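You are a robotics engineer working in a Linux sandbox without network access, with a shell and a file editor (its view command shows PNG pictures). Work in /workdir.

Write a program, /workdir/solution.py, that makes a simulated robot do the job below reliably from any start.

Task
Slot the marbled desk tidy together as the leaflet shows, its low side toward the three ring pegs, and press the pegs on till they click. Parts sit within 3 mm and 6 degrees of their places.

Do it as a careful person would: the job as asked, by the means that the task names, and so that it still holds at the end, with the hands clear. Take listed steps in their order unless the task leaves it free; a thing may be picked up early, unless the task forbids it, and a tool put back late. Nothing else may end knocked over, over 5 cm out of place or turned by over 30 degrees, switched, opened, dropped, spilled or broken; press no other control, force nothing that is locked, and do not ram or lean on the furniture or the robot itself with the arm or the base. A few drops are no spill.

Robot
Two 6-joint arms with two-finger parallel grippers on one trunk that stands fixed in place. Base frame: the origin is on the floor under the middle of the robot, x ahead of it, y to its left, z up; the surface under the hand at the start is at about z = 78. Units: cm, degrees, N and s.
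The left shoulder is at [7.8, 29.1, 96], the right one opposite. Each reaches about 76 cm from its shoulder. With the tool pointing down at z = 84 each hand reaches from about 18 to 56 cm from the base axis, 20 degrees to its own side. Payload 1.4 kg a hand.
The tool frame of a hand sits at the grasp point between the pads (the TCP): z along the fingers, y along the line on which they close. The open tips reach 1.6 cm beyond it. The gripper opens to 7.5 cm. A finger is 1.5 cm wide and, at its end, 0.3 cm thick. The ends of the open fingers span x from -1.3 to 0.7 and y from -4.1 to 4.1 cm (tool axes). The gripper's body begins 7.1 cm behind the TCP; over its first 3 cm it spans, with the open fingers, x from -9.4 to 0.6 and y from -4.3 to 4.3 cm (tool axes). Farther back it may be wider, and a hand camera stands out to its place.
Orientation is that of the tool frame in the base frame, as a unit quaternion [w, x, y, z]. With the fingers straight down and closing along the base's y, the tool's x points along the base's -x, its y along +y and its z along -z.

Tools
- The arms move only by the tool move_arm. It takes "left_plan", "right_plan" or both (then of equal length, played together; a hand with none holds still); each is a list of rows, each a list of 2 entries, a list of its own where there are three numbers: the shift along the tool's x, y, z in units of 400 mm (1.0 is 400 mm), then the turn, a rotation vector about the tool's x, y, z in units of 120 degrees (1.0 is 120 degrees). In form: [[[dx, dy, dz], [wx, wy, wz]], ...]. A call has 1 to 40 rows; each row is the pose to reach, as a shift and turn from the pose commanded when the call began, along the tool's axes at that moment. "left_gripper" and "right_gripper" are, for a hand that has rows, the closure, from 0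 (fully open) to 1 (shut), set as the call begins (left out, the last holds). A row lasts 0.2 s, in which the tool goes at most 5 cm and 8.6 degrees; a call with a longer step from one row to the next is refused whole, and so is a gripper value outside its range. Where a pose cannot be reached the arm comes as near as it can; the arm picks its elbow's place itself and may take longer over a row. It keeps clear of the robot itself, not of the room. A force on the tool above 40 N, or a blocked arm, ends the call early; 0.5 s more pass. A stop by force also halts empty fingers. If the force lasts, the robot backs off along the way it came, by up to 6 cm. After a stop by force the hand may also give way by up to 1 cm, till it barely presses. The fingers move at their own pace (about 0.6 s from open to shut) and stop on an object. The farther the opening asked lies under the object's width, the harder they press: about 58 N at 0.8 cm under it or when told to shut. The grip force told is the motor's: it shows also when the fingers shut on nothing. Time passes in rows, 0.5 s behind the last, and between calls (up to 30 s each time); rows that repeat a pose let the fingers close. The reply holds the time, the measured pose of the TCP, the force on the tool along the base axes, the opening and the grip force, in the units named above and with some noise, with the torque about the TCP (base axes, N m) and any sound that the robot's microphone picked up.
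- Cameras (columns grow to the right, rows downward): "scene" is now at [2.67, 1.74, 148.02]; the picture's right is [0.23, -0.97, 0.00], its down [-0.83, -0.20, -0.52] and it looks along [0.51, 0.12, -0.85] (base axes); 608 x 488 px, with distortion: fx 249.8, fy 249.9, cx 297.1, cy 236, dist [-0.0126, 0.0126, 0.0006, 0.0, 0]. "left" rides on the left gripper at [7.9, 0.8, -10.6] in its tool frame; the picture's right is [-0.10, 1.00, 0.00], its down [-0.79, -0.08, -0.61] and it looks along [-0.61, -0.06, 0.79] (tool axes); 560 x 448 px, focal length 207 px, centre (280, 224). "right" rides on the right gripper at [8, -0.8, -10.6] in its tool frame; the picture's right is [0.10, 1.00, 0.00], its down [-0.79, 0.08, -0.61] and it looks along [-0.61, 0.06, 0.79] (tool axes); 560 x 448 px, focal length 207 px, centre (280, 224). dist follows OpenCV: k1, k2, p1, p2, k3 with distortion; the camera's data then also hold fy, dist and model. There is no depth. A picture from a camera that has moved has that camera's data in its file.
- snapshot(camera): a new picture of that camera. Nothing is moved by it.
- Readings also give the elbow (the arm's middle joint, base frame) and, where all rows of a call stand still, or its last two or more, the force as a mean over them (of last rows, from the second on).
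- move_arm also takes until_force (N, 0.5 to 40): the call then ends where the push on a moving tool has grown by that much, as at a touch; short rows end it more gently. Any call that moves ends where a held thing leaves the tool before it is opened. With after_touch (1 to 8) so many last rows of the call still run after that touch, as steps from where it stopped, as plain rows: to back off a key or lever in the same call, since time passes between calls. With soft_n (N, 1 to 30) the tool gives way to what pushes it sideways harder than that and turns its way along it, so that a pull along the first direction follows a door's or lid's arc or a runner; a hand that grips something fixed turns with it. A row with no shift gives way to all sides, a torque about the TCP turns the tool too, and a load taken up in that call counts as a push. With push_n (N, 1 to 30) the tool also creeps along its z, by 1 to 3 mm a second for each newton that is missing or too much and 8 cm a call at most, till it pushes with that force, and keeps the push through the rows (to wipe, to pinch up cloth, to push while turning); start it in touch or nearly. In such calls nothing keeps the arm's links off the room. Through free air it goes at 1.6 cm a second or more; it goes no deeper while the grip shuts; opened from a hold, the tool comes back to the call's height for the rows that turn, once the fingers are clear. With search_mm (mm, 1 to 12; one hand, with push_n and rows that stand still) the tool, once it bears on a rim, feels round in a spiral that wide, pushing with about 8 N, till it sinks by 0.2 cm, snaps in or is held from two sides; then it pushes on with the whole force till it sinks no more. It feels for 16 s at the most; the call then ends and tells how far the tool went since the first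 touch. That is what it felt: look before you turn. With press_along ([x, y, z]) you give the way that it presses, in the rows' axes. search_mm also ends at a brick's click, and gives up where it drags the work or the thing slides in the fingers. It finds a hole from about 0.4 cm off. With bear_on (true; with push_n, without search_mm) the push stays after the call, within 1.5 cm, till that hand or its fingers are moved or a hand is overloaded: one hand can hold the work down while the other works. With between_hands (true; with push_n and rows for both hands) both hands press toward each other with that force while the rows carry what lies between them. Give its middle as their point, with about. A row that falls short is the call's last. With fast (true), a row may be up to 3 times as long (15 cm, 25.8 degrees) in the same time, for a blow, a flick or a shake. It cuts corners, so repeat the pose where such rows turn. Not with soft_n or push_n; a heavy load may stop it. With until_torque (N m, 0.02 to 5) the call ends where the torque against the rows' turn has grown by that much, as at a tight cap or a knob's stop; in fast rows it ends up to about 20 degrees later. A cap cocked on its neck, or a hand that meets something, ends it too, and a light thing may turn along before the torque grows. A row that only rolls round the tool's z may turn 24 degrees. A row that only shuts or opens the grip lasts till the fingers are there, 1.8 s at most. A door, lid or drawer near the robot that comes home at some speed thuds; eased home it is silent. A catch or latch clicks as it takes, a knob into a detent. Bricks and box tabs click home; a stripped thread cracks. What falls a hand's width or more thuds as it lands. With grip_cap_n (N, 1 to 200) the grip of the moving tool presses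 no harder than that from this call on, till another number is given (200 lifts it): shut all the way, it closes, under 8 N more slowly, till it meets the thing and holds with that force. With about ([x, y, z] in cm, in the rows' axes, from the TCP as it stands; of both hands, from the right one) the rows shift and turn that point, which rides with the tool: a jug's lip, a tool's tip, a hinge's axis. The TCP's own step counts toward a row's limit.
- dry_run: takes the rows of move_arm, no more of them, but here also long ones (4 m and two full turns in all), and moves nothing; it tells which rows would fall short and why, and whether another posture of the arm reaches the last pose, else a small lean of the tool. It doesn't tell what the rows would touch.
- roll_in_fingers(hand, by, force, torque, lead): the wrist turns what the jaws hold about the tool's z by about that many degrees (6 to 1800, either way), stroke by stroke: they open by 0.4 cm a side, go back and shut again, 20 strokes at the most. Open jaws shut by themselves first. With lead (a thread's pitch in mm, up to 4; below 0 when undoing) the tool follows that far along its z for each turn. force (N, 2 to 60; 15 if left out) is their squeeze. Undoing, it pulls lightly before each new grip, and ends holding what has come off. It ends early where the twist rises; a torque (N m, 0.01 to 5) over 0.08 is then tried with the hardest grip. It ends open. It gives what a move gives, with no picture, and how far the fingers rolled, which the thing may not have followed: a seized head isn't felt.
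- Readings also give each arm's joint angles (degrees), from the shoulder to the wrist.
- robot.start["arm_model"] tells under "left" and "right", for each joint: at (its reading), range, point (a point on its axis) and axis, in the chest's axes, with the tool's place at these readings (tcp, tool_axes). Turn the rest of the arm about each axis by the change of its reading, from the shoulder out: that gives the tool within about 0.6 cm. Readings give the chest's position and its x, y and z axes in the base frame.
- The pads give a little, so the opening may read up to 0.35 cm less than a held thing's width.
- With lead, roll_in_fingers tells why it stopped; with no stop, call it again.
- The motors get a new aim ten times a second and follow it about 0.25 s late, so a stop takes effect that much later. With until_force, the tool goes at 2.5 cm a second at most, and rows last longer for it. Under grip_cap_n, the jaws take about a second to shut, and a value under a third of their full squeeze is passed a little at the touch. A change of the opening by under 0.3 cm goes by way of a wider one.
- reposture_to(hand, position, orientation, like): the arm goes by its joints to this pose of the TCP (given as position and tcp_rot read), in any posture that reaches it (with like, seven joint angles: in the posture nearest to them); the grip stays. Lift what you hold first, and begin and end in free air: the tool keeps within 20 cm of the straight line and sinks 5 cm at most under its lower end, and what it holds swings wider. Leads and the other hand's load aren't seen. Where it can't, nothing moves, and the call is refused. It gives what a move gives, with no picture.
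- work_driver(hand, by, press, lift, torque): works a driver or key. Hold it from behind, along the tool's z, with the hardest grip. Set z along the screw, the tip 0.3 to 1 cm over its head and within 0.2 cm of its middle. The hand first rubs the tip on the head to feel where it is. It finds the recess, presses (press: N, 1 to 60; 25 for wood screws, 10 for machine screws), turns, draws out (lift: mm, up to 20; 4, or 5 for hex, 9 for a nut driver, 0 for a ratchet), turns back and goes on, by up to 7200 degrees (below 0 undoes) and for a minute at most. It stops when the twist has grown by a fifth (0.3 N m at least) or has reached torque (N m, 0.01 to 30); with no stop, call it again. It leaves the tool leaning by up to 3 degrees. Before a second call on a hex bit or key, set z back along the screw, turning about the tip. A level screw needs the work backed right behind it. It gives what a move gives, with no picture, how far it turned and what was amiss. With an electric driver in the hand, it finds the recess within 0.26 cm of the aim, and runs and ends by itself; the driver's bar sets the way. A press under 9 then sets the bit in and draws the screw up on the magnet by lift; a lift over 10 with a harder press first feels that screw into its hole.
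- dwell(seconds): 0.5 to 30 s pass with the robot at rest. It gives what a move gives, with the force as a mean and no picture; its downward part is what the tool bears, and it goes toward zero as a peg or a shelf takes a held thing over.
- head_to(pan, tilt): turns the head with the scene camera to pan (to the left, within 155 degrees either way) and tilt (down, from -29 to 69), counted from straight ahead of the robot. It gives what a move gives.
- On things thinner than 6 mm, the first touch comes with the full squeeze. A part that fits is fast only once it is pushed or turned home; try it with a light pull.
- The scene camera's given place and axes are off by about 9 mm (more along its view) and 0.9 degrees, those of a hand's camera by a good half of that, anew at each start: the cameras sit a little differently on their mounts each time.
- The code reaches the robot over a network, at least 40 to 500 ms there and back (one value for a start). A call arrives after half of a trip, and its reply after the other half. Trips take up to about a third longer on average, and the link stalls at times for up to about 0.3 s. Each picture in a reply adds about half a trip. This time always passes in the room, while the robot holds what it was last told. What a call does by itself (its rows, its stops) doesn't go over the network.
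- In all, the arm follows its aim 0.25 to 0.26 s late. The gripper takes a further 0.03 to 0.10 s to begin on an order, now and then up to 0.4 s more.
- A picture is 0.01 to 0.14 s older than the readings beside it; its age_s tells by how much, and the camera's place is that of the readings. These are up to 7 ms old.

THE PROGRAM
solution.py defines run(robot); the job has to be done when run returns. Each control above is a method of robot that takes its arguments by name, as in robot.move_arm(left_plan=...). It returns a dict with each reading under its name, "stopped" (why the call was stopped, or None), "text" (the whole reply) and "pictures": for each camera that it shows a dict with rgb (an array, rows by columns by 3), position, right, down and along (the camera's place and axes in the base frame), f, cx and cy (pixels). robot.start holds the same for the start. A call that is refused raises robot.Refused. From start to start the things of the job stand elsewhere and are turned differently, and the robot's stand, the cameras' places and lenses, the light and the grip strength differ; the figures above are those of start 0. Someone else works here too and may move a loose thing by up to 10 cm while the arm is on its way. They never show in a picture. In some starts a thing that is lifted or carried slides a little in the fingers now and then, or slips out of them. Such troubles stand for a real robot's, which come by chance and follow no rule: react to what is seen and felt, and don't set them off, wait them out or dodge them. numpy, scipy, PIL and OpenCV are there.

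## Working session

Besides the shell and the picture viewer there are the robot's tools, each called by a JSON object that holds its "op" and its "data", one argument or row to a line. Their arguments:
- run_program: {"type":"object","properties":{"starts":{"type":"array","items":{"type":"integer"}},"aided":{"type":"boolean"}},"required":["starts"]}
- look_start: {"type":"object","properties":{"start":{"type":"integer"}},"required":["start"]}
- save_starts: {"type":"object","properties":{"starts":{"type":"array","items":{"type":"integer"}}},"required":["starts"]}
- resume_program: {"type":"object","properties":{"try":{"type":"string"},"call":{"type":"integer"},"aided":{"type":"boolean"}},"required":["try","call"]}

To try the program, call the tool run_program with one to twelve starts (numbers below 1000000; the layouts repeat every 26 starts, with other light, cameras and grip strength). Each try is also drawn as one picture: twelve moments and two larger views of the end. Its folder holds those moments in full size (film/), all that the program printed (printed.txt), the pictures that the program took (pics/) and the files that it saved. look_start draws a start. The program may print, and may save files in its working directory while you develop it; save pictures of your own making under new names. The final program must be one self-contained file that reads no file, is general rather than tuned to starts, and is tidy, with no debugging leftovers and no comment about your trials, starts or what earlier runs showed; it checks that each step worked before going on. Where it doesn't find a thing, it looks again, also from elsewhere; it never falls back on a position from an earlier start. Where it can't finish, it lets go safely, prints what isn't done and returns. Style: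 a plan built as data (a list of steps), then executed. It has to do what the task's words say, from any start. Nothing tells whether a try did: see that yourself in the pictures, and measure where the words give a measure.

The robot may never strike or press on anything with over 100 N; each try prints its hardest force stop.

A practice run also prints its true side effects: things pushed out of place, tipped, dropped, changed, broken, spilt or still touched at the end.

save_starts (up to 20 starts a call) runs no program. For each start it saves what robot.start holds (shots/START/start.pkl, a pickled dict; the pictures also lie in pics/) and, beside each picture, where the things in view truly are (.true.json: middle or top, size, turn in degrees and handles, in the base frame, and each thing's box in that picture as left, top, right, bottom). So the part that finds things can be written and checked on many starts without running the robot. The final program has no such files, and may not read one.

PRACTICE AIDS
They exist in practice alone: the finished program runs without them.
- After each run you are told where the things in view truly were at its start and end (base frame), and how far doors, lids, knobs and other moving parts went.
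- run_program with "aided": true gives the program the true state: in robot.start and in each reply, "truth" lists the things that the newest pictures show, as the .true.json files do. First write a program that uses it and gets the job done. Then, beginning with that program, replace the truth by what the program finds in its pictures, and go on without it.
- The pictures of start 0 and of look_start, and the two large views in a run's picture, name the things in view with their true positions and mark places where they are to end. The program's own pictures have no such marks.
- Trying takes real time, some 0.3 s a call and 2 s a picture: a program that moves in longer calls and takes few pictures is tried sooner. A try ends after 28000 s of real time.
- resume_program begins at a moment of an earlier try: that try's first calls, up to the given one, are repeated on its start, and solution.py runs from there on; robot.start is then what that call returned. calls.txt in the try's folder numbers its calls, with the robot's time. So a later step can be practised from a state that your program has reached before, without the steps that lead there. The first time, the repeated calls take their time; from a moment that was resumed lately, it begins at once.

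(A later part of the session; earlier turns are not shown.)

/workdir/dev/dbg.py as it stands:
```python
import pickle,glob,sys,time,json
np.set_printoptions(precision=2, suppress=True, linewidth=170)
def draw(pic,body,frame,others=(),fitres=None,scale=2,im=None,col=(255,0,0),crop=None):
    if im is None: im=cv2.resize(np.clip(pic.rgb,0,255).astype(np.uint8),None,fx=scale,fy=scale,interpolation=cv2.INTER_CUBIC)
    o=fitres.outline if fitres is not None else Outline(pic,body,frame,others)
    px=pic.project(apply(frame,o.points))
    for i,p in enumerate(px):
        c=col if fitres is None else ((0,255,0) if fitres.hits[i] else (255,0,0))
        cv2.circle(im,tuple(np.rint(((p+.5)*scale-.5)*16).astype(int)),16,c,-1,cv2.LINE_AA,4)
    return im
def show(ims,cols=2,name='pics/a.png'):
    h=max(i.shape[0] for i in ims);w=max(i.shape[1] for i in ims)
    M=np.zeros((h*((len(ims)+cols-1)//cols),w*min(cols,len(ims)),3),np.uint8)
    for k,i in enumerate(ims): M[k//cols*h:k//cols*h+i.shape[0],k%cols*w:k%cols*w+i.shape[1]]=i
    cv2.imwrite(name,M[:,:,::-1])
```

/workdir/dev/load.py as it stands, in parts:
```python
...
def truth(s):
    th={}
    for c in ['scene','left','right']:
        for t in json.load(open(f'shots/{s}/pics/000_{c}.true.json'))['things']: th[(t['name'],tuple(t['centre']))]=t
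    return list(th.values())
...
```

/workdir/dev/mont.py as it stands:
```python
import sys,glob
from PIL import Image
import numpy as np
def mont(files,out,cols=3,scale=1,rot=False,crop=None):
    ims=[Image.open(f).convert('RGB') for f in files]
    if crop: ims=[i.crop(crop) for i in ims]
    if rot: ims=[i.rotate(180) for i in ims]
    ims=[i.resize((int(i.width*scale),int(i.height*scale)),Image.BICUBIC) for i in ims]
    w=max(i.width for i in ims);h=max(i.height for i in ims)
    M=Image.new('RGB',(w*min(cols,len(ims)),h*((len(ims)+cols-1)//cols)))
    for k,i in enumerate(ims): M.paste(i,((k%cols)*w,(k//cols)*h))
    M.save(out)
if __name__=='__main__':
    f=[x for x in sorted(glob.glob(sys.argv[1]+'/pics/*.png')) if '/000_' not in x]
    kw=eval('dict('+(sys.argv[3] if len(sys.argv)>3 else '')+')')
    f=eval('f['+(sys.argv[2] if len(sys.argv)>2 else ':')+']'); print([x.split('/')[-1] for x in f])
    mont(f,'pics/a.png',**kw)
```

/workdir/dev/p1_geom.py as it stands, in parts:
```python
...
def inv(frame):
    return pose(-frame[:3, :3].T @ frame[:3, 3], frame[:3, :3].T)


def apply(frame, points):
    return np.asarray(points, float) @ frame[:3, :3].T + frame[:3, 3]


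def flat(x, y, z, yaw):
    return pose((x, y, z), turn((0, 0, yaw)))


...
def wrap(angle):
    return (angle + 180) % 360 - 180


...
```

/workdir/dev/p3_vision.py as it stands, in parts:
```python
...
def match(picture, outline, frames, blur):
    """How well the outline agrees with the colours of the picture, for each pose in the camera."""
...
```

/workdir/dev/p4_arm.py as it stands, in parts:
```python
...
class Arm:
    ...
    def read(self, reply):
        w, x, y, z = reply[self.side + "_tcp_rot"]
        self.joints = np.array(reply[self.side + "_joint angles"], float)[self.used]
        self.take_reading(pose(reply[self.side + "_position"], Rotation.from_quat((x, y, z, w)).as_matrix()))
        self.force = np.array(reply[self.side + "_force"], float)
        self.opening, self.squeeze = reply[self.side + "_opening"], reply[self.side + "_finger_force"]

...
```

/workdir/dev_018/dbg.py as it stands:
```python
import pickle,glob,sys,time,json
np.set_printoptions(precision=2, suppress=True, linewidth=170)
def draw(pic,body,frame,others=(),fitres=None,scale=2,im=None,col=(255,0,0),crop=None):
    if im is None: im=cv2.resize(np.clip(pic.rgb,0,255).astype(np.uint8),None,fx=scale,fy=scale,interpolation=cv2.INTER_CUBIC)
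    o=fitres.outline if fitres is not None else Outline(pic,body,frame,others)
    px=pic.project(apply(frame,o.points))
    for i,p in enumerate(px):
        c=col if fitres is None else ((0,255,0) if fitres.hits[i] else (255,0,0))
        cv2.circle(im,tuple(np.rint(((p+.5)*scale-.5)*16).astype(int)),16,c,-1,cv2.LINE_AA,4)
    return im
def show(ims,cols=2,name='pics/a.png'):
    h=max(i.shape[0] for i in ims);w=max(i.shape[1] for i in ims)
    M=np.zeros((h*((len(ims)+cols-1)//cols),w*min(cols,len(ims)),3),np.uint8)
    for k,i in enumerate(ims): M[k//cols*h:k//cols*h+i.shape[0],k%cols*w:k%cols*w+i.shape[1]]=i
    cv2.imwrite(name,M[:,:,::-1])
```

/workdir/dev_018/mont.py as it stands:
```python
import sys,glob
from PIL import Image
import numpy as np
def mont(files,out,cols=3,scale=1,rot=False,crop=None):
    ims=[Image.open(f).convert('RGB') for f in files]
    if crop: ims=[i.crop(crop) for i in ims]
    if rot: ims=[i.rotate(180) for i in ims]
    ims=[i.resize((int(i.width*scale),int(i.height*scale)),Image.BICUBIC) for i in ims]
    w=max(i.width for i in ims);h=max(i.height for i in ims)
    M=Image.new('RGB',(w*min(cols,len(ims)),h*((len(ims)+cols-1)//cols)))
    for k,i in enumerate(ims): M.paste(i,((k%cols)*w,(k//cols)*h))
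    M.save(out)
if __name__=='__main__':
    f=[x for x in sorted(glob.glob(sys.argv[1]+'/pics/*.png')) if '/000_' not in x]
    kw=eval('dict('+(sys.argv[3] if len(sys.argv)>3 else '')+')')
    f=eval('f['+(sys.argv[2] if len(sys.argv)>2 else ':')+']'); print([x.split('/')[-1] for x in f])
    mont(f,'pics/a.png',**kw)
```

```bash
cd /workdir; grep -n "=====\|TROUBLE\|INSPECT\|RECONS\|DOWN\|CORNER\|HOVER\|turn\|gripped" runs/026_start34/log.txt | cut -c1-220; sed -n '/===== 3/,$p' runs/026_start34/log.txt | cut -c1-200 | tail -90
```

```text
1:  0    0 ===== 0 survey []
5:  3    2 ===== 1 fit_long ['blue', -135]
6:  3    2 turn -6.679692855783969 -6.679692855783969
15: 20   29 gripped 3.59 39.7 [-6.7  3.7  0.4]
17: 22   32 turned 3.61 40.9 [ 5.9 -3.1  2.7]
22: 33   48 gripped 0.41 57.0 [-3.7  4.7  0.1]
32: 46   68 HOVER [-0.5   0.01  0.79  0.09  4.19 -0.07]
34: 48   70 CORNER [ 0.04  0.32  0.64  0.56  2.89 -0.14] [ 1.9 -0.2  8.2]
39: 55   77 HOVER [-0.57  0.02  0.7   0.    4.36 -0.15]
41: 57   79 CORNER [-0.56 -0.    0.08  0.13  3.94 -0.17] [-0.4 -0.3  1.4]
43: 59   83 DOWN [ 0.01  0.03 -0.05 -0.37  0.42  0.42] [0.7 2.5 9.5]
48: 65   89 INSPECT blue panel [ 0.03 -0.02 -0.03 -0.19 -0.27  0.08]
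49: 65   89 ===== 2 fit_long ['yellow', -135]
53: 74  109 gripped 0.41 57.7 [-3.2 -0.3  0.3]
60: 84  124 HOVER [ 0.06 -0.01  2.45  0.07  4.19 -0.17]
68: 93  135 INSPECT yellow panel [ 0.02  0.01  0.02  0.12 -0.16  0.  ]
72:103  154 gripped 0.41 57.1 [-2.2  1.2 -0.5]
82:116  174 HOVER [-0.56  0.04  0.74 -0.09  3.95  0.29]
84:118  176 CORNER [-0.33  0.03  0.08  0.05  3.67  0.11] [-0.4 -0.1  1.4]
86:120  181 DOWN [ 0.06  0.04  0.02 -0.31  0.61  0.25] [1.6 2.1 7.6]
91:126  188 INSPECT yellow panel [-0.03  0.02 -0.03 -0.2  -0.1   0.07]
92:126  188 ===== 3 fit_long ['pink', -135]
96:136  210 gripped 0.41 56.9 [ 0.5 -0.1  0.8]
103:147  226 HOVER [0.01 0.01 2.44 0.13 4.09 0.13]
111:156  236 INSPECT pink panel [ 0.06  0.03  0.02  0.49 -0.26  0.05]
115:165  255 gripped 0.41 57.1 [ 2.3 -3.   1.1]
125:177  277 HOVER [-0.45  0.    0.73  0.15  4.21 -0.07]
126:179  279 RECONSIDER left yellow panel [46.49  0.04 67.58] [ 0.03 -0.02  0.03  8.5   0.12 -0.08]
128:179  279 CORNER [-0.42  0.04  0.05  0.3   4.14 -0.05] [ 0.3 -0.2  2.3]
130:181  285 DOWN [ 0.07  0.06  0.06 -0.28  0.11  0.32] [1.6 2.  7.9]
135:187  293 INSPECT pink panel [ 0.11 -0.01 -0.24 -0.24 -0.34  0.07]
136:187  293 TROUBLE the pink panel does not sit in its groove
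144:199  317 gripped 0.41 57.5 [-1.1  0.8 -0.7]
154:211  338 HOVER [-0.44  0.04  0.82  0.13  3.99  0.15]
156:213  340 CORNER [-0.36  0.04  0.08  0.04  3.9  -0.03] [-7.2  1.4  0.6]
158:215  345 DOWN [-0.01  0.06  0.04 -0.93  0.26  0.1 ] [1.1 2.7 9.1]
163:221  353 INSPECT pink panel [ 0.1   0.   -0.24 -0.37 -0.32 -0.  ]
164:221  353 TROUBLE the pink panel does not sit in its groove
172:233  377 gripped 0.41 56.8 [0.6 0.3 1. ]
182:245  398 HOVER [-0.56 -0.03  0.71  0.01  4.03 -0.23]
184:247  399 CORNER [-0.44  0.    0.15 -0.03  3.93 -0.18] [-0.1 -0.3  1.3]
186:249  406 DOWN [-0.08  0.1   0.11  0.25  1.12  0.67] [ 1.1  0.7 12.1]
191:255  414 INSPECT pink panel [ 0.1  -0.01 -0.24 -0.04 -0.3   0.17]
192:255  414 TROUBLE the pink panel does not sit in its groove
200:270  440 gripped 0.41 57.1 [-0.7  0.3  0.6]
210:283  460 HOVER [-0.56  0.01  0.81 -0.07  4.04  0.04]
212:285  462 CORNER [-0.29  0.07  0.22 -0.03  3.78  0.08] [ 0.8 -0.4  0.1]
214:287  468 DOWN [-0.02  0.09 -0.06 -0.57  0.55  0.54] [1.3 2.2 8. ]
219:293  476 INSPECT pink panel [ 0.12 -0.03 -0.22 -0.37 -0.62  0.24]
220:293  476 TROUBLE the pink panel does not sit in its groove
187  293 see left pink panel 0.79 64 [-0.03  0.01  0.01 -0.28 -0.45  0.04]
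187  293 see right pink panel 0.83 45 [ 0.02  0.18 -0.44 -0.    0.11  0.03]
187  293 INSPECT pink panel [ 0.11 -0.01 -0.24 -0.24 -0.34  0.07]
187  293 TROUBLE the pink panel does not sit in its groove
188  293 see left base 0.69 292 [ 0.01  0.01 -0.01  0.02 -0.01  0.  ]
189  293 see right base 0.78 246 [-0.01  0.06  0.04  0.07 -0.05  0.07]
189  293 see left pink panel 0.75 59 [-0.01  0.01  0.04  0.03 -0.64 -0.02]
189  293 see right pink panel 0.87 46 [-0.07  0.13 -0.2   0.    0.61 -0.02]
192  304 see left base 0.70 297 [ 0.05  0.01 -0.03  0.06 -0.02  0.09]
194  307 see left base 0.66 363 [-0.05  0.09 -0.03  0.06  0.03 -0.09]
196  311 see left base 0.57 307 [-0.11  0.1  -0.02 -0.28  0.25 -0.06]
199  317 gripped 0.41 57.5 [-1.1  0.8 -0.7]
200  317 see left base 0.61 312 [ 0.01 -0.05  0.03 -0.18  0.04  0.04]
205  328 see left base 0.79 282 [ 0.11 -0.02  0.05  0.25 -0.09 -0.07]
206  328 see right base 0.78 225 [ 0.03  0.15  0.07 -0.03 -0.03  0.05]
206  328 see right pink panel 0.76 64 [-0.07 -0.03  0.41 -0.02  0.03 -0.11]
206  328 see left pink panel 0.39 42 [ 0.03  0.02  0.08 -0.14  0.42 -0.14]
208  332 see left base 0.65 306 [-0.04  0.11 -0.03  0.19  0.06 -0.18]
209  332 see right base 0.78 205 [-0.07  0.11  0.11 -0.03 -0.03  0.01]
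209  332 see right pink panel 0.88 42 [-0.04  0.03 -0.2  -0.03 -0.66  0.02]
209  332 see left pink panel 0.51 58 [-0.05 -0.02  0.03  0.03  0.41  0.17]
211  338 HOVER [-0.44  0.04  0.82  0.13  3.99  0.15]
213  340 see left base 0.64 285 [ 0.04 -0.07  0.    0.08  0.03  0.03]
213  340 CORNER [-0.36  0.04  0.08  0.04  3.9  -0.03] [-7.2  1.4  0.6]
215  345 see left base 0.61 271 [-0.16  0.15 -0.1  -0.31  0.1  -0.06]
215  345 DOWN [-0.01  0.06  0.04 -0.93  0.26  0.1 ] [1.1 2.7 9.1]
220  353 see left base 0.67 286 [ 0.17 -0.13  0.07  0.21 -0.05  0.17]
221  353 see right base 0.72 229 [-0.17  0.16  0.1  -0.06 -0.01 -0.22]
221  353 see left pink panel 0.68 55 [-0.03  0.02 -0.01 -0.49 -0.27 -0.04]
221  353 see right pink panel 0.84 46 [ 0.08  0.07 -0.33  0.08 -0.05  0.04]
221  353 INSPECT pink panel [ 0.1   0.   -0.24 -0.37 -0.32 -0.  ]
221  353 TROUBLE the pink panel does not sit in its groove
222  353 see left base 0.70 300 [ 0.01  0.    0.01  0.05  0.01 -0.01]
223  353 see right base 0.76 241 [-0.03  0.1   0.06  0.08 -0.04  0.08]
223  353 see left pink panel 0.82 63 [-0.02  0.    0.01 -0.   -0.85  0.06]
223  353 see right pink panel 0.87 47 [-0.01  0.05 -0.13 -0.04  0.67 -0.02]
226  365 see left base 0.72 303 [ 0.05 -0.02 -0.01  0.04 -0.04  0.02]
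228  368 see left base 0.63 334 [-0.08  0.11 -0.01  0.01  0.03 -0.22]
230  372 see left base 0.57 308 [-0.07  0.05 -0.04 -0.38  0.12  0.07]
233  377 gripped 0.41 56.8 [0.6 0.3 1. ]
234  377 see left base 0.60 302 [-0.05 -0.01 -0.01 -0.16  0.03  0.04]
239  388 see left base 0.77 278 [ 0.11  0.02  0.06  0.26 -0.08 -0.06]
240  388 see right base 0.79 223 [ 0.02  0.07  0.1  -0.09 -0.05  0.05]
240  388 see right pink panel 0.76 62 [-0.05 -0.05  0.41  0.    0.14 -0.09]
240  388 see left pink panel 0.32 35 [ 0.03  0.03  0.08 -0.07  0.5  -0.18]
242  393 see left base 0.68 318 [-0.03  0.07 -0.05  0.17  0.05 -0.1 ]
243  393 see right base 0.77 198 [-0.07  0.11  0.11 -0.04 -0.03  0.  ]
243  393 see right pink panel 0.90 43 [-0.03 -0.01 -0.19 -0.02 -0.73  0.02]
243  393 see left pink panel 0.50 57 [-0.04 -0.03  0.04 -0.03  0.45  0.17]
245  398 HOVER [-0.56 -0.03  0.71  0.01  4.03 -0.23]
247  399 see left base 0.63 287 [ 0.02 -0.01 -0.02  0.02  0.03 -0.03]
247  399 CORNER [-0.44  0.    0.15 -0.03  3.93 -0.18] [-0.1 -0.3  1.3]
249  406 see left base 0.61 277 [ 0.02 -0.   -0.09  0.03 -0.05 -0.05]
249  406 DOWN [-0.08  0.1   0.11  0.25  1.12  0.67] [ 1.1  0.7 12.1]
254  414 see left base 0.68 285 [ 0.08 -0.08  0.11  0.1   0.05  0.23]
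255  414 see right base 0.70 219 [-0.19  0.18  0.09 -0.02 -0.08 -0.18]
255  414 see left pink panel 0.73 59 [-0.05  0.   -0.   -0.2  -0.4   0.15]
255  414 see right pink panel 0.85 46 [ 0.11  0.06 -0.32  0.11  0.1   0.03]
255  414 INSPECT pink panel [ 0.1  -0.01 -0.24 -0.04 -0.3   0.17]
255  414 TROUBLE the pink panel does not sit in its groove
256  414 see left base 0.71 298 [ 0.01  0.    0.    0.01  0.   -0.01]
257  414 see right base 0.75 233 [-0.03  0.09  0.08  0.05 -0.08  0.06]
257  414 see left pink panel 0.73 58 [-0.04 -0.01  0.03 -0.11 -0.88  0.07]
257  414 see right pink panel 0.85 45 [ 0.02  0.02 -0.1  -0.06  0.84 -0.01]
260  425 see left base 0.71 300 [ 0.08 -0.01  0.    0.03 -0.07  0.06]
262  428 see left base 0.66 353 [-0.09  0.12 -0.03  0.05  0.01 -0.29]
264  431 see left base 0.55 298 [-0.04  0.01 -0.02 -0.37  0.21  0.18]
270  440 gripped 0.41 57.1 [-0.7  0.3  0.6]
271  440 see left base 0.61 308 [ 0.06 -0.08  0.04 -0.33  0.01  0.21]
276  451 see left base 0.75 267 [ 0.08  0.06  0.02  0.34 -0.06 -0.1 ]
277  451 see right base 0.76 220 [-0.02  0.18  0.08 -0.02 -0.03 -0.07]
277  451 see right pink panel 0.76 61 [-0.22  0.07  0.39 -0.08  0.12 -0.1 ]
277  451 see left pink panel 0.33 37 [ 0.04  0.03  0.07 -0.08  0.43 -0.07]
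279  455 see left base 0.66 307 [-0.08  0.11 -0.05  0.19  0.05 -0.23]
280  455 see right base 0.75 196 [-0.09  0.13  0.13 -0.02 -0.03 -0.03]
280  455 see right pink panel 0.94 45 [ 0.06 -0.02 -0.21 -0.02 -0.36  0.03]
280  455 see left pink panel 0.51 59 [-0.04 -0.03  0.03  0.05  0.25  0.1 ]
283  460 HOVER [-0.56  0.01  0.81 -0.07  4.04  0.04]
285  462 see left base 0.64 280 [ 0.03 -0.01  0.02  0.05  0.03 -0.01]
285  462 CORNER [-0.29  0.07  0.22 -0.03  3.78  0.08] [ 0.8 -0.4  0.1]
287  468 see left base 0.62 277 [-0.13  0.1  -0.08 -0.29  0.11 -0.09]
287  468 DOWN [-0.02  0.09 -0.06 -0.57  0.55  0.54] [1.3 2.2 8. ]
292  476 see left base 0.70 299 [ 0.15 -0.13  0.1   0.19 -0.03  0.22]
293  476 see right base 0.72 229 [-0.17  0.18  0.11 -0.04 -0.03 -0.19]
293  476 see left pink panel 0.79 65 [-0.06 -0.01  0.01 -0.41 -0.57  0.2 ]
293  476 see right pink panel 0.84 46 [ 0.13  0.07 -0.32 -0.01 -0.05  0.05]
293  476 INSPECT pink panel [ 0.12 -0.03 -0.22 -0.37 -0.62  0.24]
293  476 TROUBLE the pink panel does not sit in its groove
293  476 NOT DONE
296  488 real time 1068.1352043151855 cpu 113.491248894
```

```bash
cd /workdir; cat dev/ov.py; cat dev/load.py; python3 dev/ov.py 026_start34 187,206,209 'cols=3,scale=1.6,crop=(420,200,760,520)'
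```

```text
import sys; sys.path.insert(0,'dev')
from mont import mont
import glob
run=glob.glob('runs/'+sys.argv[1]+'*')[0]
kw=eval('dict('+(sys.argv[3] if len(sys.argv)>3 else '')+')')
mont([f'{run}/ov{int(n):03d}.jpg' for n in sys.argv[2].split(',')],'pics/a.png',**kw)
import glob, json, pickle, zlib, io, time, sys
for f in sorted(glob.glob('dev/p[1-9]_*.py'))+['dev/dbg.py']: exec(compile(open(f).read(),f,'exec'))
np.set_printoptions(precision=2, suppress=True, linewidth=200)
def note(*a): print('   ',*a)
class Fake:
    class Refused(Exception): pass
    def __init__(s,st): s.start=st
    def dry_run(s,**k): return {'text':''}
def truth(s):
    th={}
    for c in ['scene','left','right']:
        for t in json.load(open(f'shots/{s}/pics/000_{c}.true.json'))['things']: th[(t['name'],tuple(t['centre']))]=t
    return list(th.values())
OV=[]
def overlay(picture, found, tag=''):
    if not hasattr(picture, "im"):
        picture.im = cv2.resize(np.clip(picture.rgb, 0, 255).astype(np.uint8), None, fx=2, fy=2, interpolation=cv2.INTER_CUBIC)
    px = picture.project(apply(found.frame, found.outline.points))
    for p, h in zip(px, found.hits):
        cv2.circle(picture.im, tuple(np.rint(((p + .5) * 2 - .5) * 16).astype(int)), 14, (0, 255, 0) if h else (255, 0, 0), -1, cv2.LINE_AA, 4)
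class _U(pickle.Unpickler):
    def persistent_load(s, n): return Fake(None) if n == "robot" else globals()[n]
def fix(job):
    n = len(ERROR_SIZES); job.left.errors, job.right.errors = job.world.errors[:n], job.world.errors[n:2 * n]
    return job
def snap(run, n):
    job,cam,data=_U(io.BytesIO(zlib.decompress(open(glob.glob(f'runs/{run}*/snap{n:03d}.pkz')[0],'rb').read()))).load()
    fix(job); return job, job.world.picture(cam,data)
def save(pics,crop=None,cols=2,scale=1):
    from PIL import Image
    ims=[Image.fromarray(getattr(p,'im',None) if hasattr(p,'im') else cv2.resize(np.clip(p.rgb,0,255).astype(np.uint8),None,fx=2,fy=2)) for p in pics]
    if crop: ims=[i.crop(crop) for i in ims]
    ims=[i.resize((int(i.width*scale),int(i.height*scale))) for i in ims]
    w=max(i.width for i in ims);h=max(i.height for i in ims)
    M=Image.new('RGB',(w*min(cols,len(ims)),h*((len(ims)+cols-1)//cols)))
    for k,i in enumerate(ims): M.paste(i,((k%cols)*w,(k//cols)*h))
    M.save('pics/a.png')
```

View /workdir/pics/a.png

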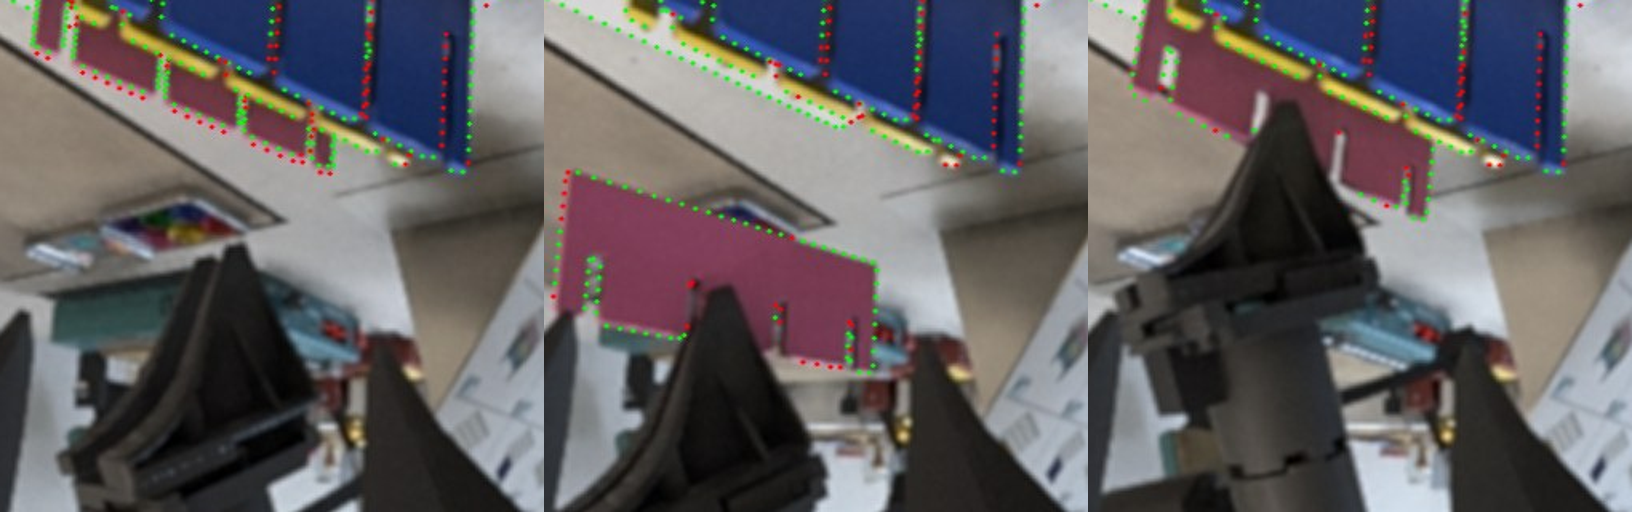

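```bash
cd /workdir; grep -n "=====\|TROUBLE\|INSPECT\|RECONS\|DOWN\|CORNER\|HOVER\|turn\|gripped\|down\|RAILS\|REPLY" runs/026_start33/log.txt | cut -c1-200 | sed -n '18,200p'
```

```text
75:102  187 HOVER [-0.29  0.01  0.74  0.01  3.82 -0.17]
77:104  189 CORNER [-0.26 -0.1   0.18  0.68  3.41 -0.36] [ 1.6 -0.2  2.2]
79:106  194 DOWN [-0.07  0.01 -0.16 -0.48 -0.12  0.08] [ 0.1  1.4 10.9]
84:112  202 INSPECT yellow panel [ 0.03 -0.06  0.02 -0.82  0.15  0.05]
85:112  202 ===== 3 fit_long ['pink', -135]
89:124  229 gripped 0.39 59.1 [ 1.3 -2.   1. ]
99:138  258 HOVER [-0.6  -0.02  0.76  0.08  4.41  0.07]
101:140  260 CORNER [-0.63 -0.14  0.16  0.03  4.29 -0.19] [-1.7 -0.2  2.2]
103:142  267 DOWN [ 0.11 -0.13  0.2  -1.03 -0.34  0.27] [ 3.1  1.2 10. ]
108:148  276 INSPECT pink panel [-0.03 -0.06  0.15  2.71  0.12  0.2 ]
109:148  276 ===== 4 fit_cross [4, 2.2, -135]
125:162  307 gripped 0.42 58.1 [0.5 0.1 2.3]
135:176  334 HOVER [-0.26  0.08  0.89  0.45  3.62 -0.09]
137:178  335 CORNER [-0.02  0.14  0.92  0.35  2.43 -0.17] [ 3.4  1.  11. ]
142:185  348 HOVER [-0.49  0.03  0.9  -0.04  3.99  0.01]
144:187  350 CORNER [-0.56 -0.14  0.24 -0.16  3.96 -0.22] [ 0.4 -0.7  2.8]
146:189  356 DOWN [ 0.15 -0.12  0.23 -0.84 -0.44  0.31] [0.7 3.3 9.6]
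151:195  366 INSPECT pink panel [-0.04 -0.03  0.21 -1.88  0.21  0.19]
152:195  366 TROUBLE the pink panel does not sit in its groove
168:209  396 gripped 0.42 58.5 [-1.6  1.2  1. ]
178:223  422 HOVER [-0.36  0.16  0.86  0.26  3.5  -0.27]
180:225  424 CORNER [-0.29  0.03  0.9   0.08  2.48 -0.06] [ 2.2  1.6 10.9]
185:230  435 HOVER [-0.36  0.02  0.9  -0.2   3.88  0.12]
187:232  437 CORNER [-0.49 -0.14  0.21 -0.08  4.   -0.04] [-2.7 -0.3  1.5]
189:234  443 DOWN [ 0.06 -0.15  0.18 -0.86 -0.15  0.06] [1.1 2.9 9.5]
194:240  452 INSPECT pink panel [-0.01 -0.05  0.17 -1.92  0.09  0.08]
198:249  478 gripped 0.39 58.0 [0.6 0.4 0.7]
205:260  496 HOVER [ 0.04  0.04  2.39 -0.04 -4.16  0.28]
207:262  499 RAILS [-0.07  0.03  1.24 -0.49 -0.31 -0.22] [ 5.1  4.3 -0.8]
208:263  502 down [-0.04  0.02  0.15 -0.3   0.04 -0.05] [ 1.9  1.1 -0.1]
213:269  508 INSPECT teal panel [-0.01 -0.01  0.   -0.18  0.14  0.03]
217:279  532 gripped 0.39 57.7 [-3.4  3.6  0.9]
228:292  557 down 7.2 [-0.03  0.01  7.2   0.27 -0.13 -0.06] [ 3.5 -1.6  1. ]
229:294  561 RECONSIDER left blue panel [ 71.62 100.28   0.07] [ 0.    0.04  0.12 -7.87 -0.    0.04]
231:294  561 down 5.7 [-0.5  -0.03  5.8   0.24 -1.41 -0.07] [-0.2  0.1  1.4]
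233:296  565 down 4.2 [ 0.   -0.03  4.05 -0.3  -0.23  0.21] [ 3.7 -0.2 -0.7]
235:298  569 down 2.8 [ 0.07 -0.01  2.85  0.2  -0.23 -0.  ] [-3.8  0.7  0.4]
237:300  574 down 1.6 [-0.19  0.05  2.32  0.49  0.79 -0.18] [ 2.8  1.2 13.1]
238:300  574 TROUBLE the teal panel sticks on its way down
247:309  597 TROUBLE the left arm cannot reach far enough
256:318  615 TROUBLE the left arm cannot reach far enough
262:326  630 TROUBLE the left arm cannot reach far enough
267:333  645 TROUBLE the left arm cannot reach far enough
272:340  660 TROUBLE the left arm cannot reach far enough
277:347  675 TROUBLE the left arm cannot reach far enough
278:350  681    REPLY stopped in row 2 (left hand): the force on the tool changed by as much as was asked; the commanded pose now lies on the row's line, as far along as the tool got ["stopped in row 
279:351  683    REPLY None ['heard: thud']
```

```bash
cd /workdir; sed -n '/===== 10/,$p' runs/026_start29/log.txt | cut -c1-330 | head -70; grep -n -B6 "not where" runs/026_start29/log.txt | cut -c1-200
```

```text
442  711 ===== 10 fit_peg [2, -25]
445  717 see scene rack 0.98 111 [ 0.21 -0.05 -0.32 -0.   -0.05 -0.03]
445  717 patches orange [(np.float64(-0.86), array([ 28.27, -18.16])), (np.float64(1.0), array([41.72, -1.1 ])), (np.float64(2.22), array([41.35, 24.95]))]
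448  721 see right rack 0.66 85 [ 0.23 -0.05 -0.05  0.02  0.04 -0.14]
448  721 patches orange [(np.float64(-0.82), array([ 28.25, -17.97]))]
448  721 examine [0.47 0.42 0.26 0.21 0.19 0.21 0.27 0.35 0.29 0.21 0.17 0.21 0.21]
452  729 see right rack 0.81 91 [ 0.07 -0.06  0.06 -0.1  -0.06 -0.11]
452  729 patches orange [(np.float64(-0.91), array([ 28.1 , -18.14]))]
452  729 examine [0.95 0.62 0.58 0.65 0.6  0.41 0.43 0.55 0.6  0.66 0.55 0.42 0.39]
452  729 choose right orange peg [('0.97', 29)] [ 28.1  -18.14  78.  ] 0.0
453  729 dry left hand would fall short: row 1 (row 1: the arm would meet the other arm; short by 10.1 
457  740 see left rack 0.99 123 [ 0.07 -0.12 -0.04 -0.06  0.1  -0.16]
457  740 see left orange peg 0.96 25 [-0.02  0.   -0.01 -0.   -0.02 -0.43]
459  742 see left rack 0.67 56 [0.17 0.08 0.02 0.05 0.08 0.06]
459  742 see left orange peg 0.97 35 [-0.02  0.04  0.03 -0.    0.03  1.18]
461  744 see left rack 0.72 46 [ 0.03  0.01  0.03 -0.    0.02  0.02]
461  744 see left orange peg 0.97 35 [-0.01 -0.01  0.01 -0.    0.02  2.1 ]
462  745    REPLY None ["left hand out of reach, approached as far as the arm can: row 3 (row 3: the arm would meet the robot's body; short by 0.4 cm and 0.0 degrees)"]
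462  745 TROUBLE the left arm fell short
465  749 dry every row is in reach
467  750 see left rack 0.99 123 [ 0.04 -0.09  0.02 -0.09  0.01 -0.09]
467  750 see left orange peg 0.96 25 [-0.02 -0.01  0.01 -0.   -0.02 -0.35]
469  752 see left rack 0.69 57 [ 0.12  0.05 -0.01  0.04  0.09  0.03]
469  752 see left orange peg 1.00 36 [-0.02  0.01  0.02 -0.01  0.05 -0.13]
471  754 see left rack 0.71 47 [ 0.01  0.01 -0.    0.03  0.04  0.02]
471  754 see left orange peg 1.00 36 [-0.01  0.05  0.02 -0.04  0.04  0.5 ]
472  755    REPLY None ["left hand out of reach, approached as far as the arm can: row 3 (row 3: the arm would meet the robot's body; short by 0.5 cm and 0.0 degrees)"]
472  755 TROUBLE the left arm fell short
475  759 dry every row is in reach
477  760 see left rack 1.00 123 [ 0.02 -0.07 -0.01 -0.06  0.02 -0.08]
477  760 see left orange peg 0.96 25 [-0.01 -0.01 -0.   -0.   -0.02 -0.31]
479  763 see left rack 0.71 58 [ 0.06 -0.01  0.04  0.03  0.01 -0.04]
479  763 see left orange peg 0.94 34 [-0.02  0.02  0.01  0.01  0.01  0.74]
481  764 see left rack 0.71 46 [ 0.03  0.04 -0.03  0.04  0.07  0.05]
481  764 see left orange peg 1.00 36 [ 0.02  0.03 -0.   -0.02 -0.02  0.84]
482  766    REPLY None ["left hand out of reach, approached as far as the arm can: row 3 (row 3: the arm would meet the robot's body; short by 0.4 cm and 0.0 degrees)"]
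482  766 TROUBLE the left arm fell short
485  770 dry every row is in reach
487  771 see left rack 0.99 123 [-0.01 -0.1   0.02 -0.1   0.02 -0.11]
487  771 see left orange peg 1.00 26 [-0.01  0.    0.    0.   -0.01 -0.03]
489  773 see left rack 0.67 56 [0.12 0.07 0.   0.06 0.09 0.05]
489  773 see left orange peg 0.97 35 [ 0.    0.01  0.   -0.01  0.01  0.82]
491  774 see left rack 0.71 46 [ 0.01 -0.01  0.02 -0.    0.02 -0.01]
491  774 see left orange peg 1.00 36 [-0.01  0.01  0.01 -0.01  0.02  0.96]
492  776    REPLY None ["left hand out of reach, approached as far as the arm can: row 3 (row 3: the arm would meet the robot's body; short by 0.4 cm and 0.0 degrees)"]
492  776 TROUBLE the left arm fell short
494  780 NOT DONE
496  785 real time 1625.9817807674408 cpu 139.385842593
154-198  329 see left rack 0.84 256 [ 0.1   0.09 -0.05  0.01  0.08  0.04]
155-200  331 see left rack 0.80 243 [-0.01 -0.03 -0.01 -0.01  0.05 -0.02]
156-201  333 gripped 0.41 51.1 [-0.7 -0.5  1.6]
157-202  333 see left rack 0.82 213 [ 0.02 -0.01 -0.    0.02  0.01 -0.03]
158-207  345 see left base 0.04 15 [-0.36  0.26 -0.    0.09  0.09  0.14]
159-207  345 see left base 0.26 112 [ 1.98 -0.17  0.18 -0.   -0.37  8.19]
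160:207  345 TROUBLE the base is not where it was
```

```bash
cd /workdir; sed -n '214,280p' runs/026_start33/log.txt | cut -c1-170; sed -n '300,320p' runs/026_start33/calls.txt | cut -c1-200; python3 dev/ov.py 026_start33 292,294,300,306,307,309 'cols=3,scale=0.9,crop=(260,60,860,660)'
```

```text
273  524 see left rack 0.81 293 [-0.03 -0.1  -0.06  0.04  0.08 -0.04]
275  526 see left rack 0.76 283 [ 0.19  0.14  0.08 -0.07 -0.08  0.29]
277  529 see left rack 0.66 239 [ 0.04  0.06 -0.07  0.07  0.05  0.03]
279  532 gripped 0.39 57.7 [-3.4  3.6  0.9]
280  532 see left rack 0.59 217 [-0.02 -0.01 -0.    0.05 -0.07  0.02]
285  546 see left base 0.75 278 [-0.   -0.21 -0.01 -0.28 -0.25  0.07]
286  546 see right base 0.59 184 [ 0.13  0.06 -0.16  0.11  0.12  0.43]
286  546 see right teal panel 0.66 46 [-0.16 -0.06 -0.03  0.01 -0.41 -0.02]
286  546 see left teal panel 0.90 87 [-0.01  0.01 -0.01 -0.21  0.32  0.09]
288  552 see left base 0.76 299 [ 0.11 -0.1   0.03 -0.05 -0.12  0.16]
289  552 see right base 0.59 181 [ 0.07 -0.07 -0.07 -0.04 -0.02  0.06]
289  552 see right teal panel 0.64 44 [ 0.05  0.01 -0.    0.   -0.34 -0.01]
289  552 see left teal panel 0.90 87 [-0.03  0.   -0.   -0.01  0.23  0.01]
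292  557 see left base 0.73 300 [ 0.02 -0.03 -0.    0.02 -0.03 -0.  ]
292  557 down 7.2 [-0.03  0.01  7.2   0.27 -0.13 -0.06] [ 3.5 -1.6  1. ]
294  561 RECONSIDER left blue panel [ 71.62 100.28   0.07] [ 0.    0.04  0.12 -7.87 -0.    0.04]
294  561 see left base 0.47 193 [-0.04  0.36 -0.07 -1.6  -0.26 -0.12]
294  561 down 5.7 [-0.5  -0.03  5.8   0.24 -1.41 -0.07] [-0.2  0.1  1.4]
296  565 see left base 0.62 249 [-0.02 -0.06  0.03 -0.32  0.12 -0.12]
296  565 down 4.2 [ 0.   -0.03  4.05 -0.3  -0.23  0.21] [ 3.7 -0.2 -0.7]
298  569 see left base 0.68 293 [-0.01 -0.06  0.   -0.52 -0.24  0.14]
298  569 down 2.8 [ 0.07 -0.01  2.85  0.2  -0.23 -0.  ] [-3.8  0.7  0.4]
300  574 see left base 0.66 287 [ 0.07 -0.01 -0.14 -0.04 -0.16 -0.03]
300  574 down 1.6 [-0.19  0.05  2.32  0.49  0.79 -0.18] [ 2.8  1.2 13.1]
300  574 TROUBLE the teal panel sticks on its way down
303  581 see left base 0.70 282 [ 0.02  0.01  0.04 -0.47  0.05  0.01]
304  581 see right base 0.60 183 [ 0.11 -0.33 -0.16 -0.44  0.11 -0.14]
304  581 see left blue panel 0.91 181 [-0.    0.06  0.02  0.55  0.05  0.05]
304  581 see right blue panel 0.57 68 [-0.13  0.13 -0.14  0.11 -0.1  -0.05]
308  597 see left rack 0.84 257 [ 0.    0.07 -0.05 -0.04  0.17  0.07]
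309  597 see right rack 0.70 135 [ 0.09  0.14 -0.25 -0.23  0.3   0.24]
309  597 see right teal panel 0.84 70 [ 0.08 -0.05  0.06  0.   -0.26 -0.01]
309  597 see left teal panel 0.84 82 [-0.07  0.   -0.05  0.    0.11  0.01]
309  597 TROUBLE the left arm cannot reach far enough
312  602 see left base 0.74 184 [ 0.04  0.17  0.12 -0.18  0.15  0.07]
313  602 see right base 0.47 35 [-0.06 -0.05 -0.11  0.03  0.13 -0.06]
313  602 see left blue panel 0.92 97 [ 0.05 -0.08  0.08  0.27 -0.08  0.03]
313  602 see right blue panel 0.37 17 [-0.19  0.21 -0.15 -0.15 -0.09  0.03]
317  615 see left rack 0.85 259 [ 0.04  0.05 -0.03 -0.01  0.07  0.07]
318  615 see right rack 0.70 137 [ 0.05  0.12 -0.14 -0.01  0.12  0.1 ]
318  615 see right teal panel 0.86 69 [ 0.12  0.11  0.1  -0.01  0.21 -0.02]
318  615 see left teal panel 0.87 84 [-0.07 -0.   -0.03  0.01 -0.06 -0.  ]
318  615 TROUBLE the left arm cannot reach far enough
320  620 NOT DONE
325  630 see left rack 0.82 250 [ 0.02  0.05  0.02 -0.01  0.02  0.02]
326  630 see right rack 0.69 133 [ 0.13  0.07 -0.13 -0.06  0.02 -0.  ]
326  630 see right teal panel 0.90 75 [ 0.02  0.06  0.01 -0.01 -0.3  -0.01]
326  630 see left teal panel 0.87 85 [-0.02  0.   -0.02 -0.01  0.12 -0.  ]
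326  630 TROUBLE the left arm cannot reach far enough
332  645 see left rack 0.84 252 [-0.    0.04  0.09 -0.01 -0.04  0.01]
333  645 see right rack 0.69 134 [ 0.03  0.11 -0.12 -0.    0.07  0.09]
333  645 see right teal panel 0.81 67 [ 0.03  0.07 -0.01 -0.01 -0.36 -0.01]
333  645 see left teal panel 0.85 83 [-0.02  0.   -0.   -0.03  0.17  0.01]
333  645 TROUBLE the left arm cannot reach far enough
339  660 see left rack 0.83 252 [-0.09 -0.05  0.03 -0.05  0.07 -0.08]
340  660 see right rack 0.68 134 [ 0.05  0.07 -0.12  0.    0.06  0.04]
340  660 see right teal panel 0.87 71 [ 0.04  0.02  0.03 -0.   -0.16 -0.02]
340  660 see left teal panel 0.90 88 [-0.02 -0.02 -0.01  0.01 -0.13 -0.04]
340  660 TROUBLE the left arm cannot reach far enough
346  675 see left rack 0.84 252 [-0.11 -0.11  0.06 -0.01 -0.   -0.11]
347  675 see right rack 0.71 138 [ 0.09  0.08 -0.08  0.   -0.01  0.03]
347  675 see right teal panel 0.81 67 [ 0.02  0.02  0.04 -0.   -0.02 -0.01]
347  675 see left teal panel 0.87 84 [-0.04  0.01 -0.04 -0.01  0.27  0.03]
347  675 TROUBLE the left arm cannot reach far enough
350  681    REPLY stopped in row 2 (left hand): the force on the tool changed by as much as was asked; the commanded pose now lies on the row's line, as far along as the 
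351  683    REPLY None ['heard: thud']
351  683 real time 1391.4469861984253 cpu 128.269721484
300 573.9 s snapshot
301 577.3 s move_arm
302 580.7 s move_arm
303 581.1 s snapshot
304 582.6 s snapshot
305 589.2 s move_arm
306 592.9 s move_arm
307 597.4 s move_arm
308 597.9 s snapshot
309 598.7 s snapshot
310 600.6 s move_arm
311 601.9 s move_arm
312 602.3 s snapshot
313 603.7 s snapshot
314 609.1 s move_arm
315 610.4 s move_arm
316 614.9 s move_arm
317 615.2 s snapshot
318 616.0 s snapshot
319 617.9 s move_arm
320 619.5 s move_armTraceback (most recent call last):
  File "/workdir/dev/ov.py", line 6, in <module>
    mont([f'{run}/ov{int(n):03d}.jpg' for n in sys.argv[2].split(',')],'pics/a.png',**kw)
    ~~~~^^^^^^^^^^^^^^^^^^^^^^^^^^^^^^^^^^^^^^^^^^^^^^^^^^^^^^^^^^^^^^^^^^^^^^^^^^^^^^^^^
  File "/workdir/dev/mont.py", line 5, in mont
    ims=[Image.open(f).convert('RGB') for f in files]
         ~~~~~~~~~~^^^
    fp = builtins.open(filename, "rb")
FileNotFoundError: [Errno 2] No such file or directory: 'runs/026_start33/ov306.jpg'
```

View /workdir/pics/a.png

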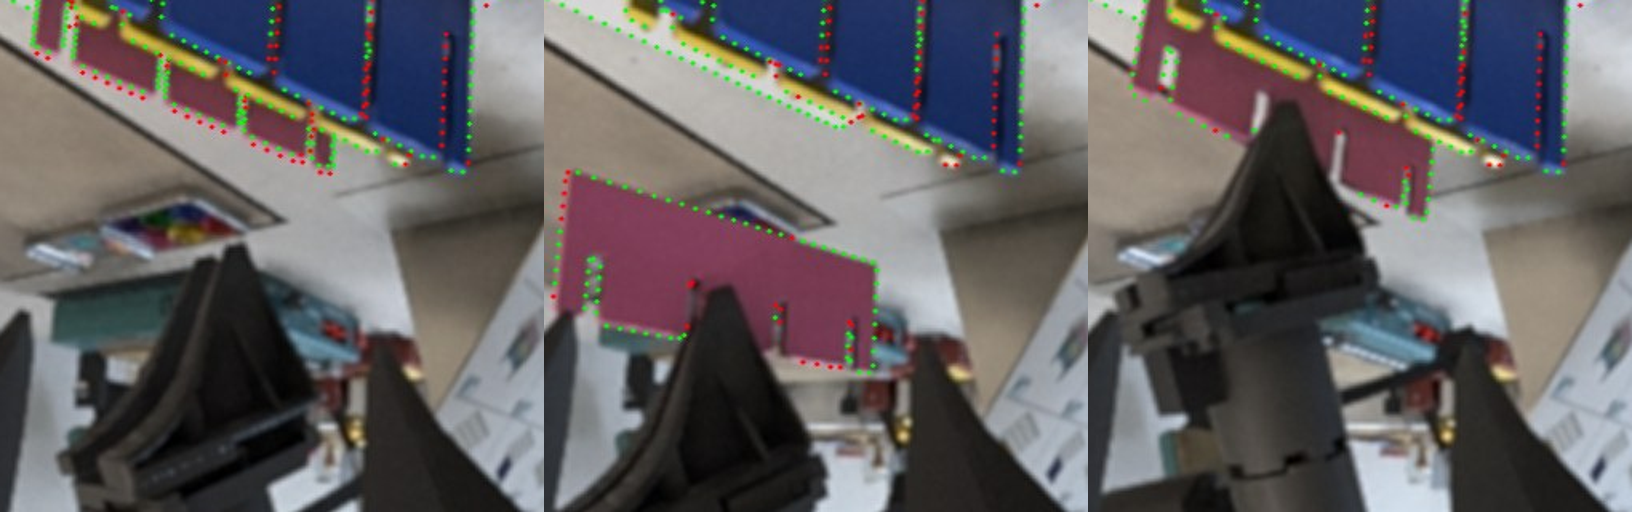

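```bash
cd /workdir; cat > dev/t20.py <<'E'
import re,glob,numpy as np
for f in sorted(glob.glob('runs/02[46]_start*/log.txt')):
    out=[];n=0
    for l in open(f):
        m=re.match(r'\s*(\d+)\s+\d+ see (\w+) (\w+ (?:panel|peg)) ([\d.]+) (\d+) \[(.*)\]',l)
        if m:
            v=np.array(m[6].split(),float); n+=1
            if float(m[4])>0.5 and (max(abs(v[0]),abs(v[2]))>0.5 or abs(v[4])>2.5): out.append((int(m[1]),m[2][0],m[3],v[[0,2,4]].round(1).tolist()))
        if 'left the tool' in l or 'not where' in l: out.append(l.strip()[:80])
    print(f[5:16],out)
E
python3 dev/t20.py | cut -c1-420
```

```text
024_start29 [(95, 'r', 'pink panel', [0.3, -0.2, -2.6]), '97  161 TROUBLE the base is not where it was', '111  202 TROUBLE the base is not where it was', (123, 'r', 'pink panel', [0.2, -0.4, -3.5]), '125  244 TROUBLE the base is not where it was', '139  285 TROUBLE the base is not where it was']
024_start31 [(35, 'r', 'blue panel', [0.3, -0.7, -3.2]), '145  220 TROUBLE the base is not where it was', (450, 'l', 'orange peg', [0.3, 0.1, 7.1]), (496, 'l', 'purple peg', [0.2, -0.1, 5.0]), (500, 'l', 'purple peg', [0.1, -0.0, 6.0]), (560, 'l', 'orange peg', [0.2, 0.1, 5.6])]
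024_start32 []
024_start33 [(427, 'l', 'orange peg', [0.2, -0.2, 8.3])]
024_start34 ['165  249 TROUBLE the base is not where it was', '179  288 TROUBLE the base is not where it was', '193  326 TROUBLE the base is not where it was', '209  367 TROUBLE the base is not where it was']
024_start36 []
024_start37 [(345, 'l', 'purple peg', [0.2, -0.1, 5.1]), (351, 'l', 'purple peg', [0.2, -0.1, 7.1])]
024_start40 ['420  603 TROUBLE the purple peg is not where it was', '444  640 TROUBLE the purple peg is not where it was', '468  677 TROUBLE the purple peg is not where it was', '492  715 TROUBLE the purple peg is not where it was']
024_start45 []
024_start50 [(230, 'r', 'teal panel', [-0.6, 0.0, 4.2]), (300, 'r', 'teal panel', [-0.6, -0.3, 6.0]), (352, 'l', 'orange peg', [0.1, -0.0, 3.8]), '401  582 TROUBLE the purple peg is not where it was', '422  621 TROUBLE the purple peg is not where it was', '443  661 TROUBLE the purple peg is not where it was', '464  701 TROUBLE the purple peg is not where it was']
026_start28 []
026_start29 ['207  345 TROUBLE the base is not where it was', (219, 'r', 'teal panel', [-1.0, -0.8, 12.1]), (313, 'r', 'teal panel', [-0.9, -0.4, 8.7])]
026_start32 [(183, 'r', 'pink panel', [0.2, -0.1, -4.2]), (248, 'r', 'teal panel', [-0.4, -0.3, 4.3]), (414, 'r', 'teal panel', [-0.3, -0.3, 4.8])]
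026_start33 [(69, 'l', 'yellow panel', [0.5, -0.9, -5.3]), (98, 'r', 'yellow panel', [0.3, -0.8, -3.4])]
026_start34 []
026_start40 [(470, 'l', 'purple peg', [-0.1, 0.2, -3.0])]
026_start41 []
026_start43 ['351  604    REPLY stopped in row 9 (left hand): the held thing left the tool; th', '351  604 TROUBLE the left arm was stopped (stopped in row 9 (left hand): the hel']
026_start45 []
026_start50 [(188, 'r', 'teal panel', [-0.3, -0.2, 2.6]), (496, 'l', 'orange peg', [0.0, 0.5, 0.0]), '531  811 TROUBLE the orange peg is not where it was']
```

```bash
cd /workdir; cat > dev/t21.py <<'E'
exec(open('dev/load.py').read())
for s in range(26):
    T=truth(s); r=[t for t in T if 'board' in t['name']][0]
    F=flat(*r['centre'],r.get('yaw',r.get('turn',0)) if False else 0)
    key=[k for k in r if 'turn' in k or 'yaw' in k][0]
    F=flat(*r['centre'],wrap(2*r[key])/2 if abs(wrap(2*r[key])/2)<45 else wrap(2*(r[key]-90))/2)
    print(s, np.array(r['centre'][:2]), [ (t['name'][:3], apply(inv(F),t['centre']).round(1).tolist()) for t in T if 'peg' in t['name']])
E
python3 dev/t21.py
```

```text
0 [43.5 -3.5] [('rin', [11.0, -5.0, -0.3]), ('rin', [-11.7, -6.6, -0.3]), ('rin', [-13.5, -11.9, -0.3])]
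1 [43.5 -3.5] [('rin', [-11.9, -4.2, -0.3]), ('rin', [7.9, -17.5, 0.6]), ('rin', [-5.8, -15.6, 0.6])]
2 [ 49.6 -15.6] [('rin', [-13.1, 4.8, -0.3]), ('rin', [-14.3, -12.8, -0.3]), ('rin', [8.3, -13.9, 0.6])]
3 [38.5 -8.5] [('rin', [-11.3, -10.0, -0.3]), ('rin', [11.3, -10.4, -0.3]), ('rin', [-11.6, -16.6, -0.3])]
4 [34.6 -4.8] [('rin', [-7.8, -15.9, 0.6]), ('rin', [-3.6, -14.6, 0.6]), ('rin', [15.0, 9.3, -0.3])]
5 [ 48.5 -13.5] [('rin', [11.2, -5.3, -0.3]), ('rin', [-11.5, -5.3, -0.3]), ('rin', [2.9, -13.9, 0.6])]
6 [ 47.2 -21.1] [('rin', [-2.9, -14.4, 0.6]), ('rin', [12.5, -1.1, -0.3]), ('rin', [-8.9, -11.7, 0.6])]
7 [ 48.5 -13.5] [('rin', [-12.7, 1.5, -0.3]), ('rin', [-11.0, -7.9, -0.3]), ('rin', [-11.1, -15.2, -0.3])]
8 [ 42.5 -21.7] [('rin', [11.9, 8.1, -0.3]), ('rin', [-8.2, -2.4, 0.6]), ('rin', [8.4, -0.5, 0.6])]
9 [ 46.  -11.6] [('rin', [14.4, -6.3, -0.3]), ('rin', [13.6, -2.0, -0.3]), ('rin', [-8.6, -3.8, 0.6])]
10 [43.5  1.5] [('rin', [-11.8, -6.0, -0.3]), ('rin', [10.9, -15.3, -0.3]), ('rin', [-11.3, 8.8, -0.3])]
11 [44.7  2.6] [('rin', [-7.6, -17.1, 0.6]), ('rin', [-11.9, 13.9, -0.3]), ('rin', [5.8, -16.1, 0.6])]
12 [48.  -9.4] [('rin', [12.4, -12.2, -0.3]), ('rin', [11.8, -4.2, -0.3]), ('rin', [5.5, -16.1, 0.6])]
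13 [ 40.8 -11.3] [('rin', [-5.0, -13.3, 0.6]), ('rin', [9.5, -9.9, 0.6]), ('rin', [5.3, 22.5, -0.3])]
14 [ 44.3 -11.6] [('rin', [-12.4, 5.0, -0.3]), ('rin', [11.0, -2.5, -0.5]), ('rin', [-14.1, -7.9, -0.3])]
15 [ 49.7 -18.7] [('rin', [8.7, 6.2, 0.6]), ('rin', [-13.8, 2.9, -0.3]), ('rin', [-13.7, -13.4, -0.3])]
16 [48.5 -3.5] [('rin', [-8.0, -13.1, 0.6]), ('rin', [11.3, -11.4, -0.3]), ('rin', [-11.6, 12.7, -0.3])]
17 [ 50.1 -22. ] [('rin', [-13.2, -0.2, -0.3]), ('rin', [9.0, -0.9, 0.6]), ('rin', [-12.6, -8.3, -0.3])]
18 [40.6 -0.4] [('rin', [7.9, -9.4, 0.6]), ('rin', [12.6, -14.3, -0.3]), ('rin', [7.4, -15.8, 0.6])]
19 [42.6  1.4] [('rin', [-11.5, 0.2, -0.6]), ('rin', [11.3, 3.4, -0.3]), ('rin', [-3.2, -16.8, 0.6])]
20 [45.8 -9.3] [('rin', [13.3, -4.6, -0.3]), ('rin', [1.0, -15.4, 0.6]), ('rin', [-8.2, -10.9, 0.6])]
21 [43.5 -3.5] [('rin', [-11.6, 10.2, -0.3]), ('rin', [-12.6, -17.1, -0.3]), ('rin', [-14.1, -8.7, -0.3])]
22 [38.5 -3.5] [('rin', [-13.2, -3.5, -0.3]), ('rin', [10.9, -15.4, -0.3]), ('rin', [-1.5, -14.2, 0.6])]
23 [48.7 -2. ] [('rin', [-4.4, -15.0, 0.6]), ('rin', [-0.3, -14.9, 0.6]), ('rin', [-12.1, -12.5, -0.3])]
24 [47.8 -9.1] [('rin', [11.3, -13.9, -0.6]), ('rin', [11.4, 3.8, -0.3]), ('rin', [-12.7, -3.4, -0.3])]
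25 [49.4 -4.8] [('rin', [-9.5, -16.9, 0.6]), ('rin', [-14.1, -11.2, -0.3]), ('rin', [-13.3, -4.2, -0.3])]
```

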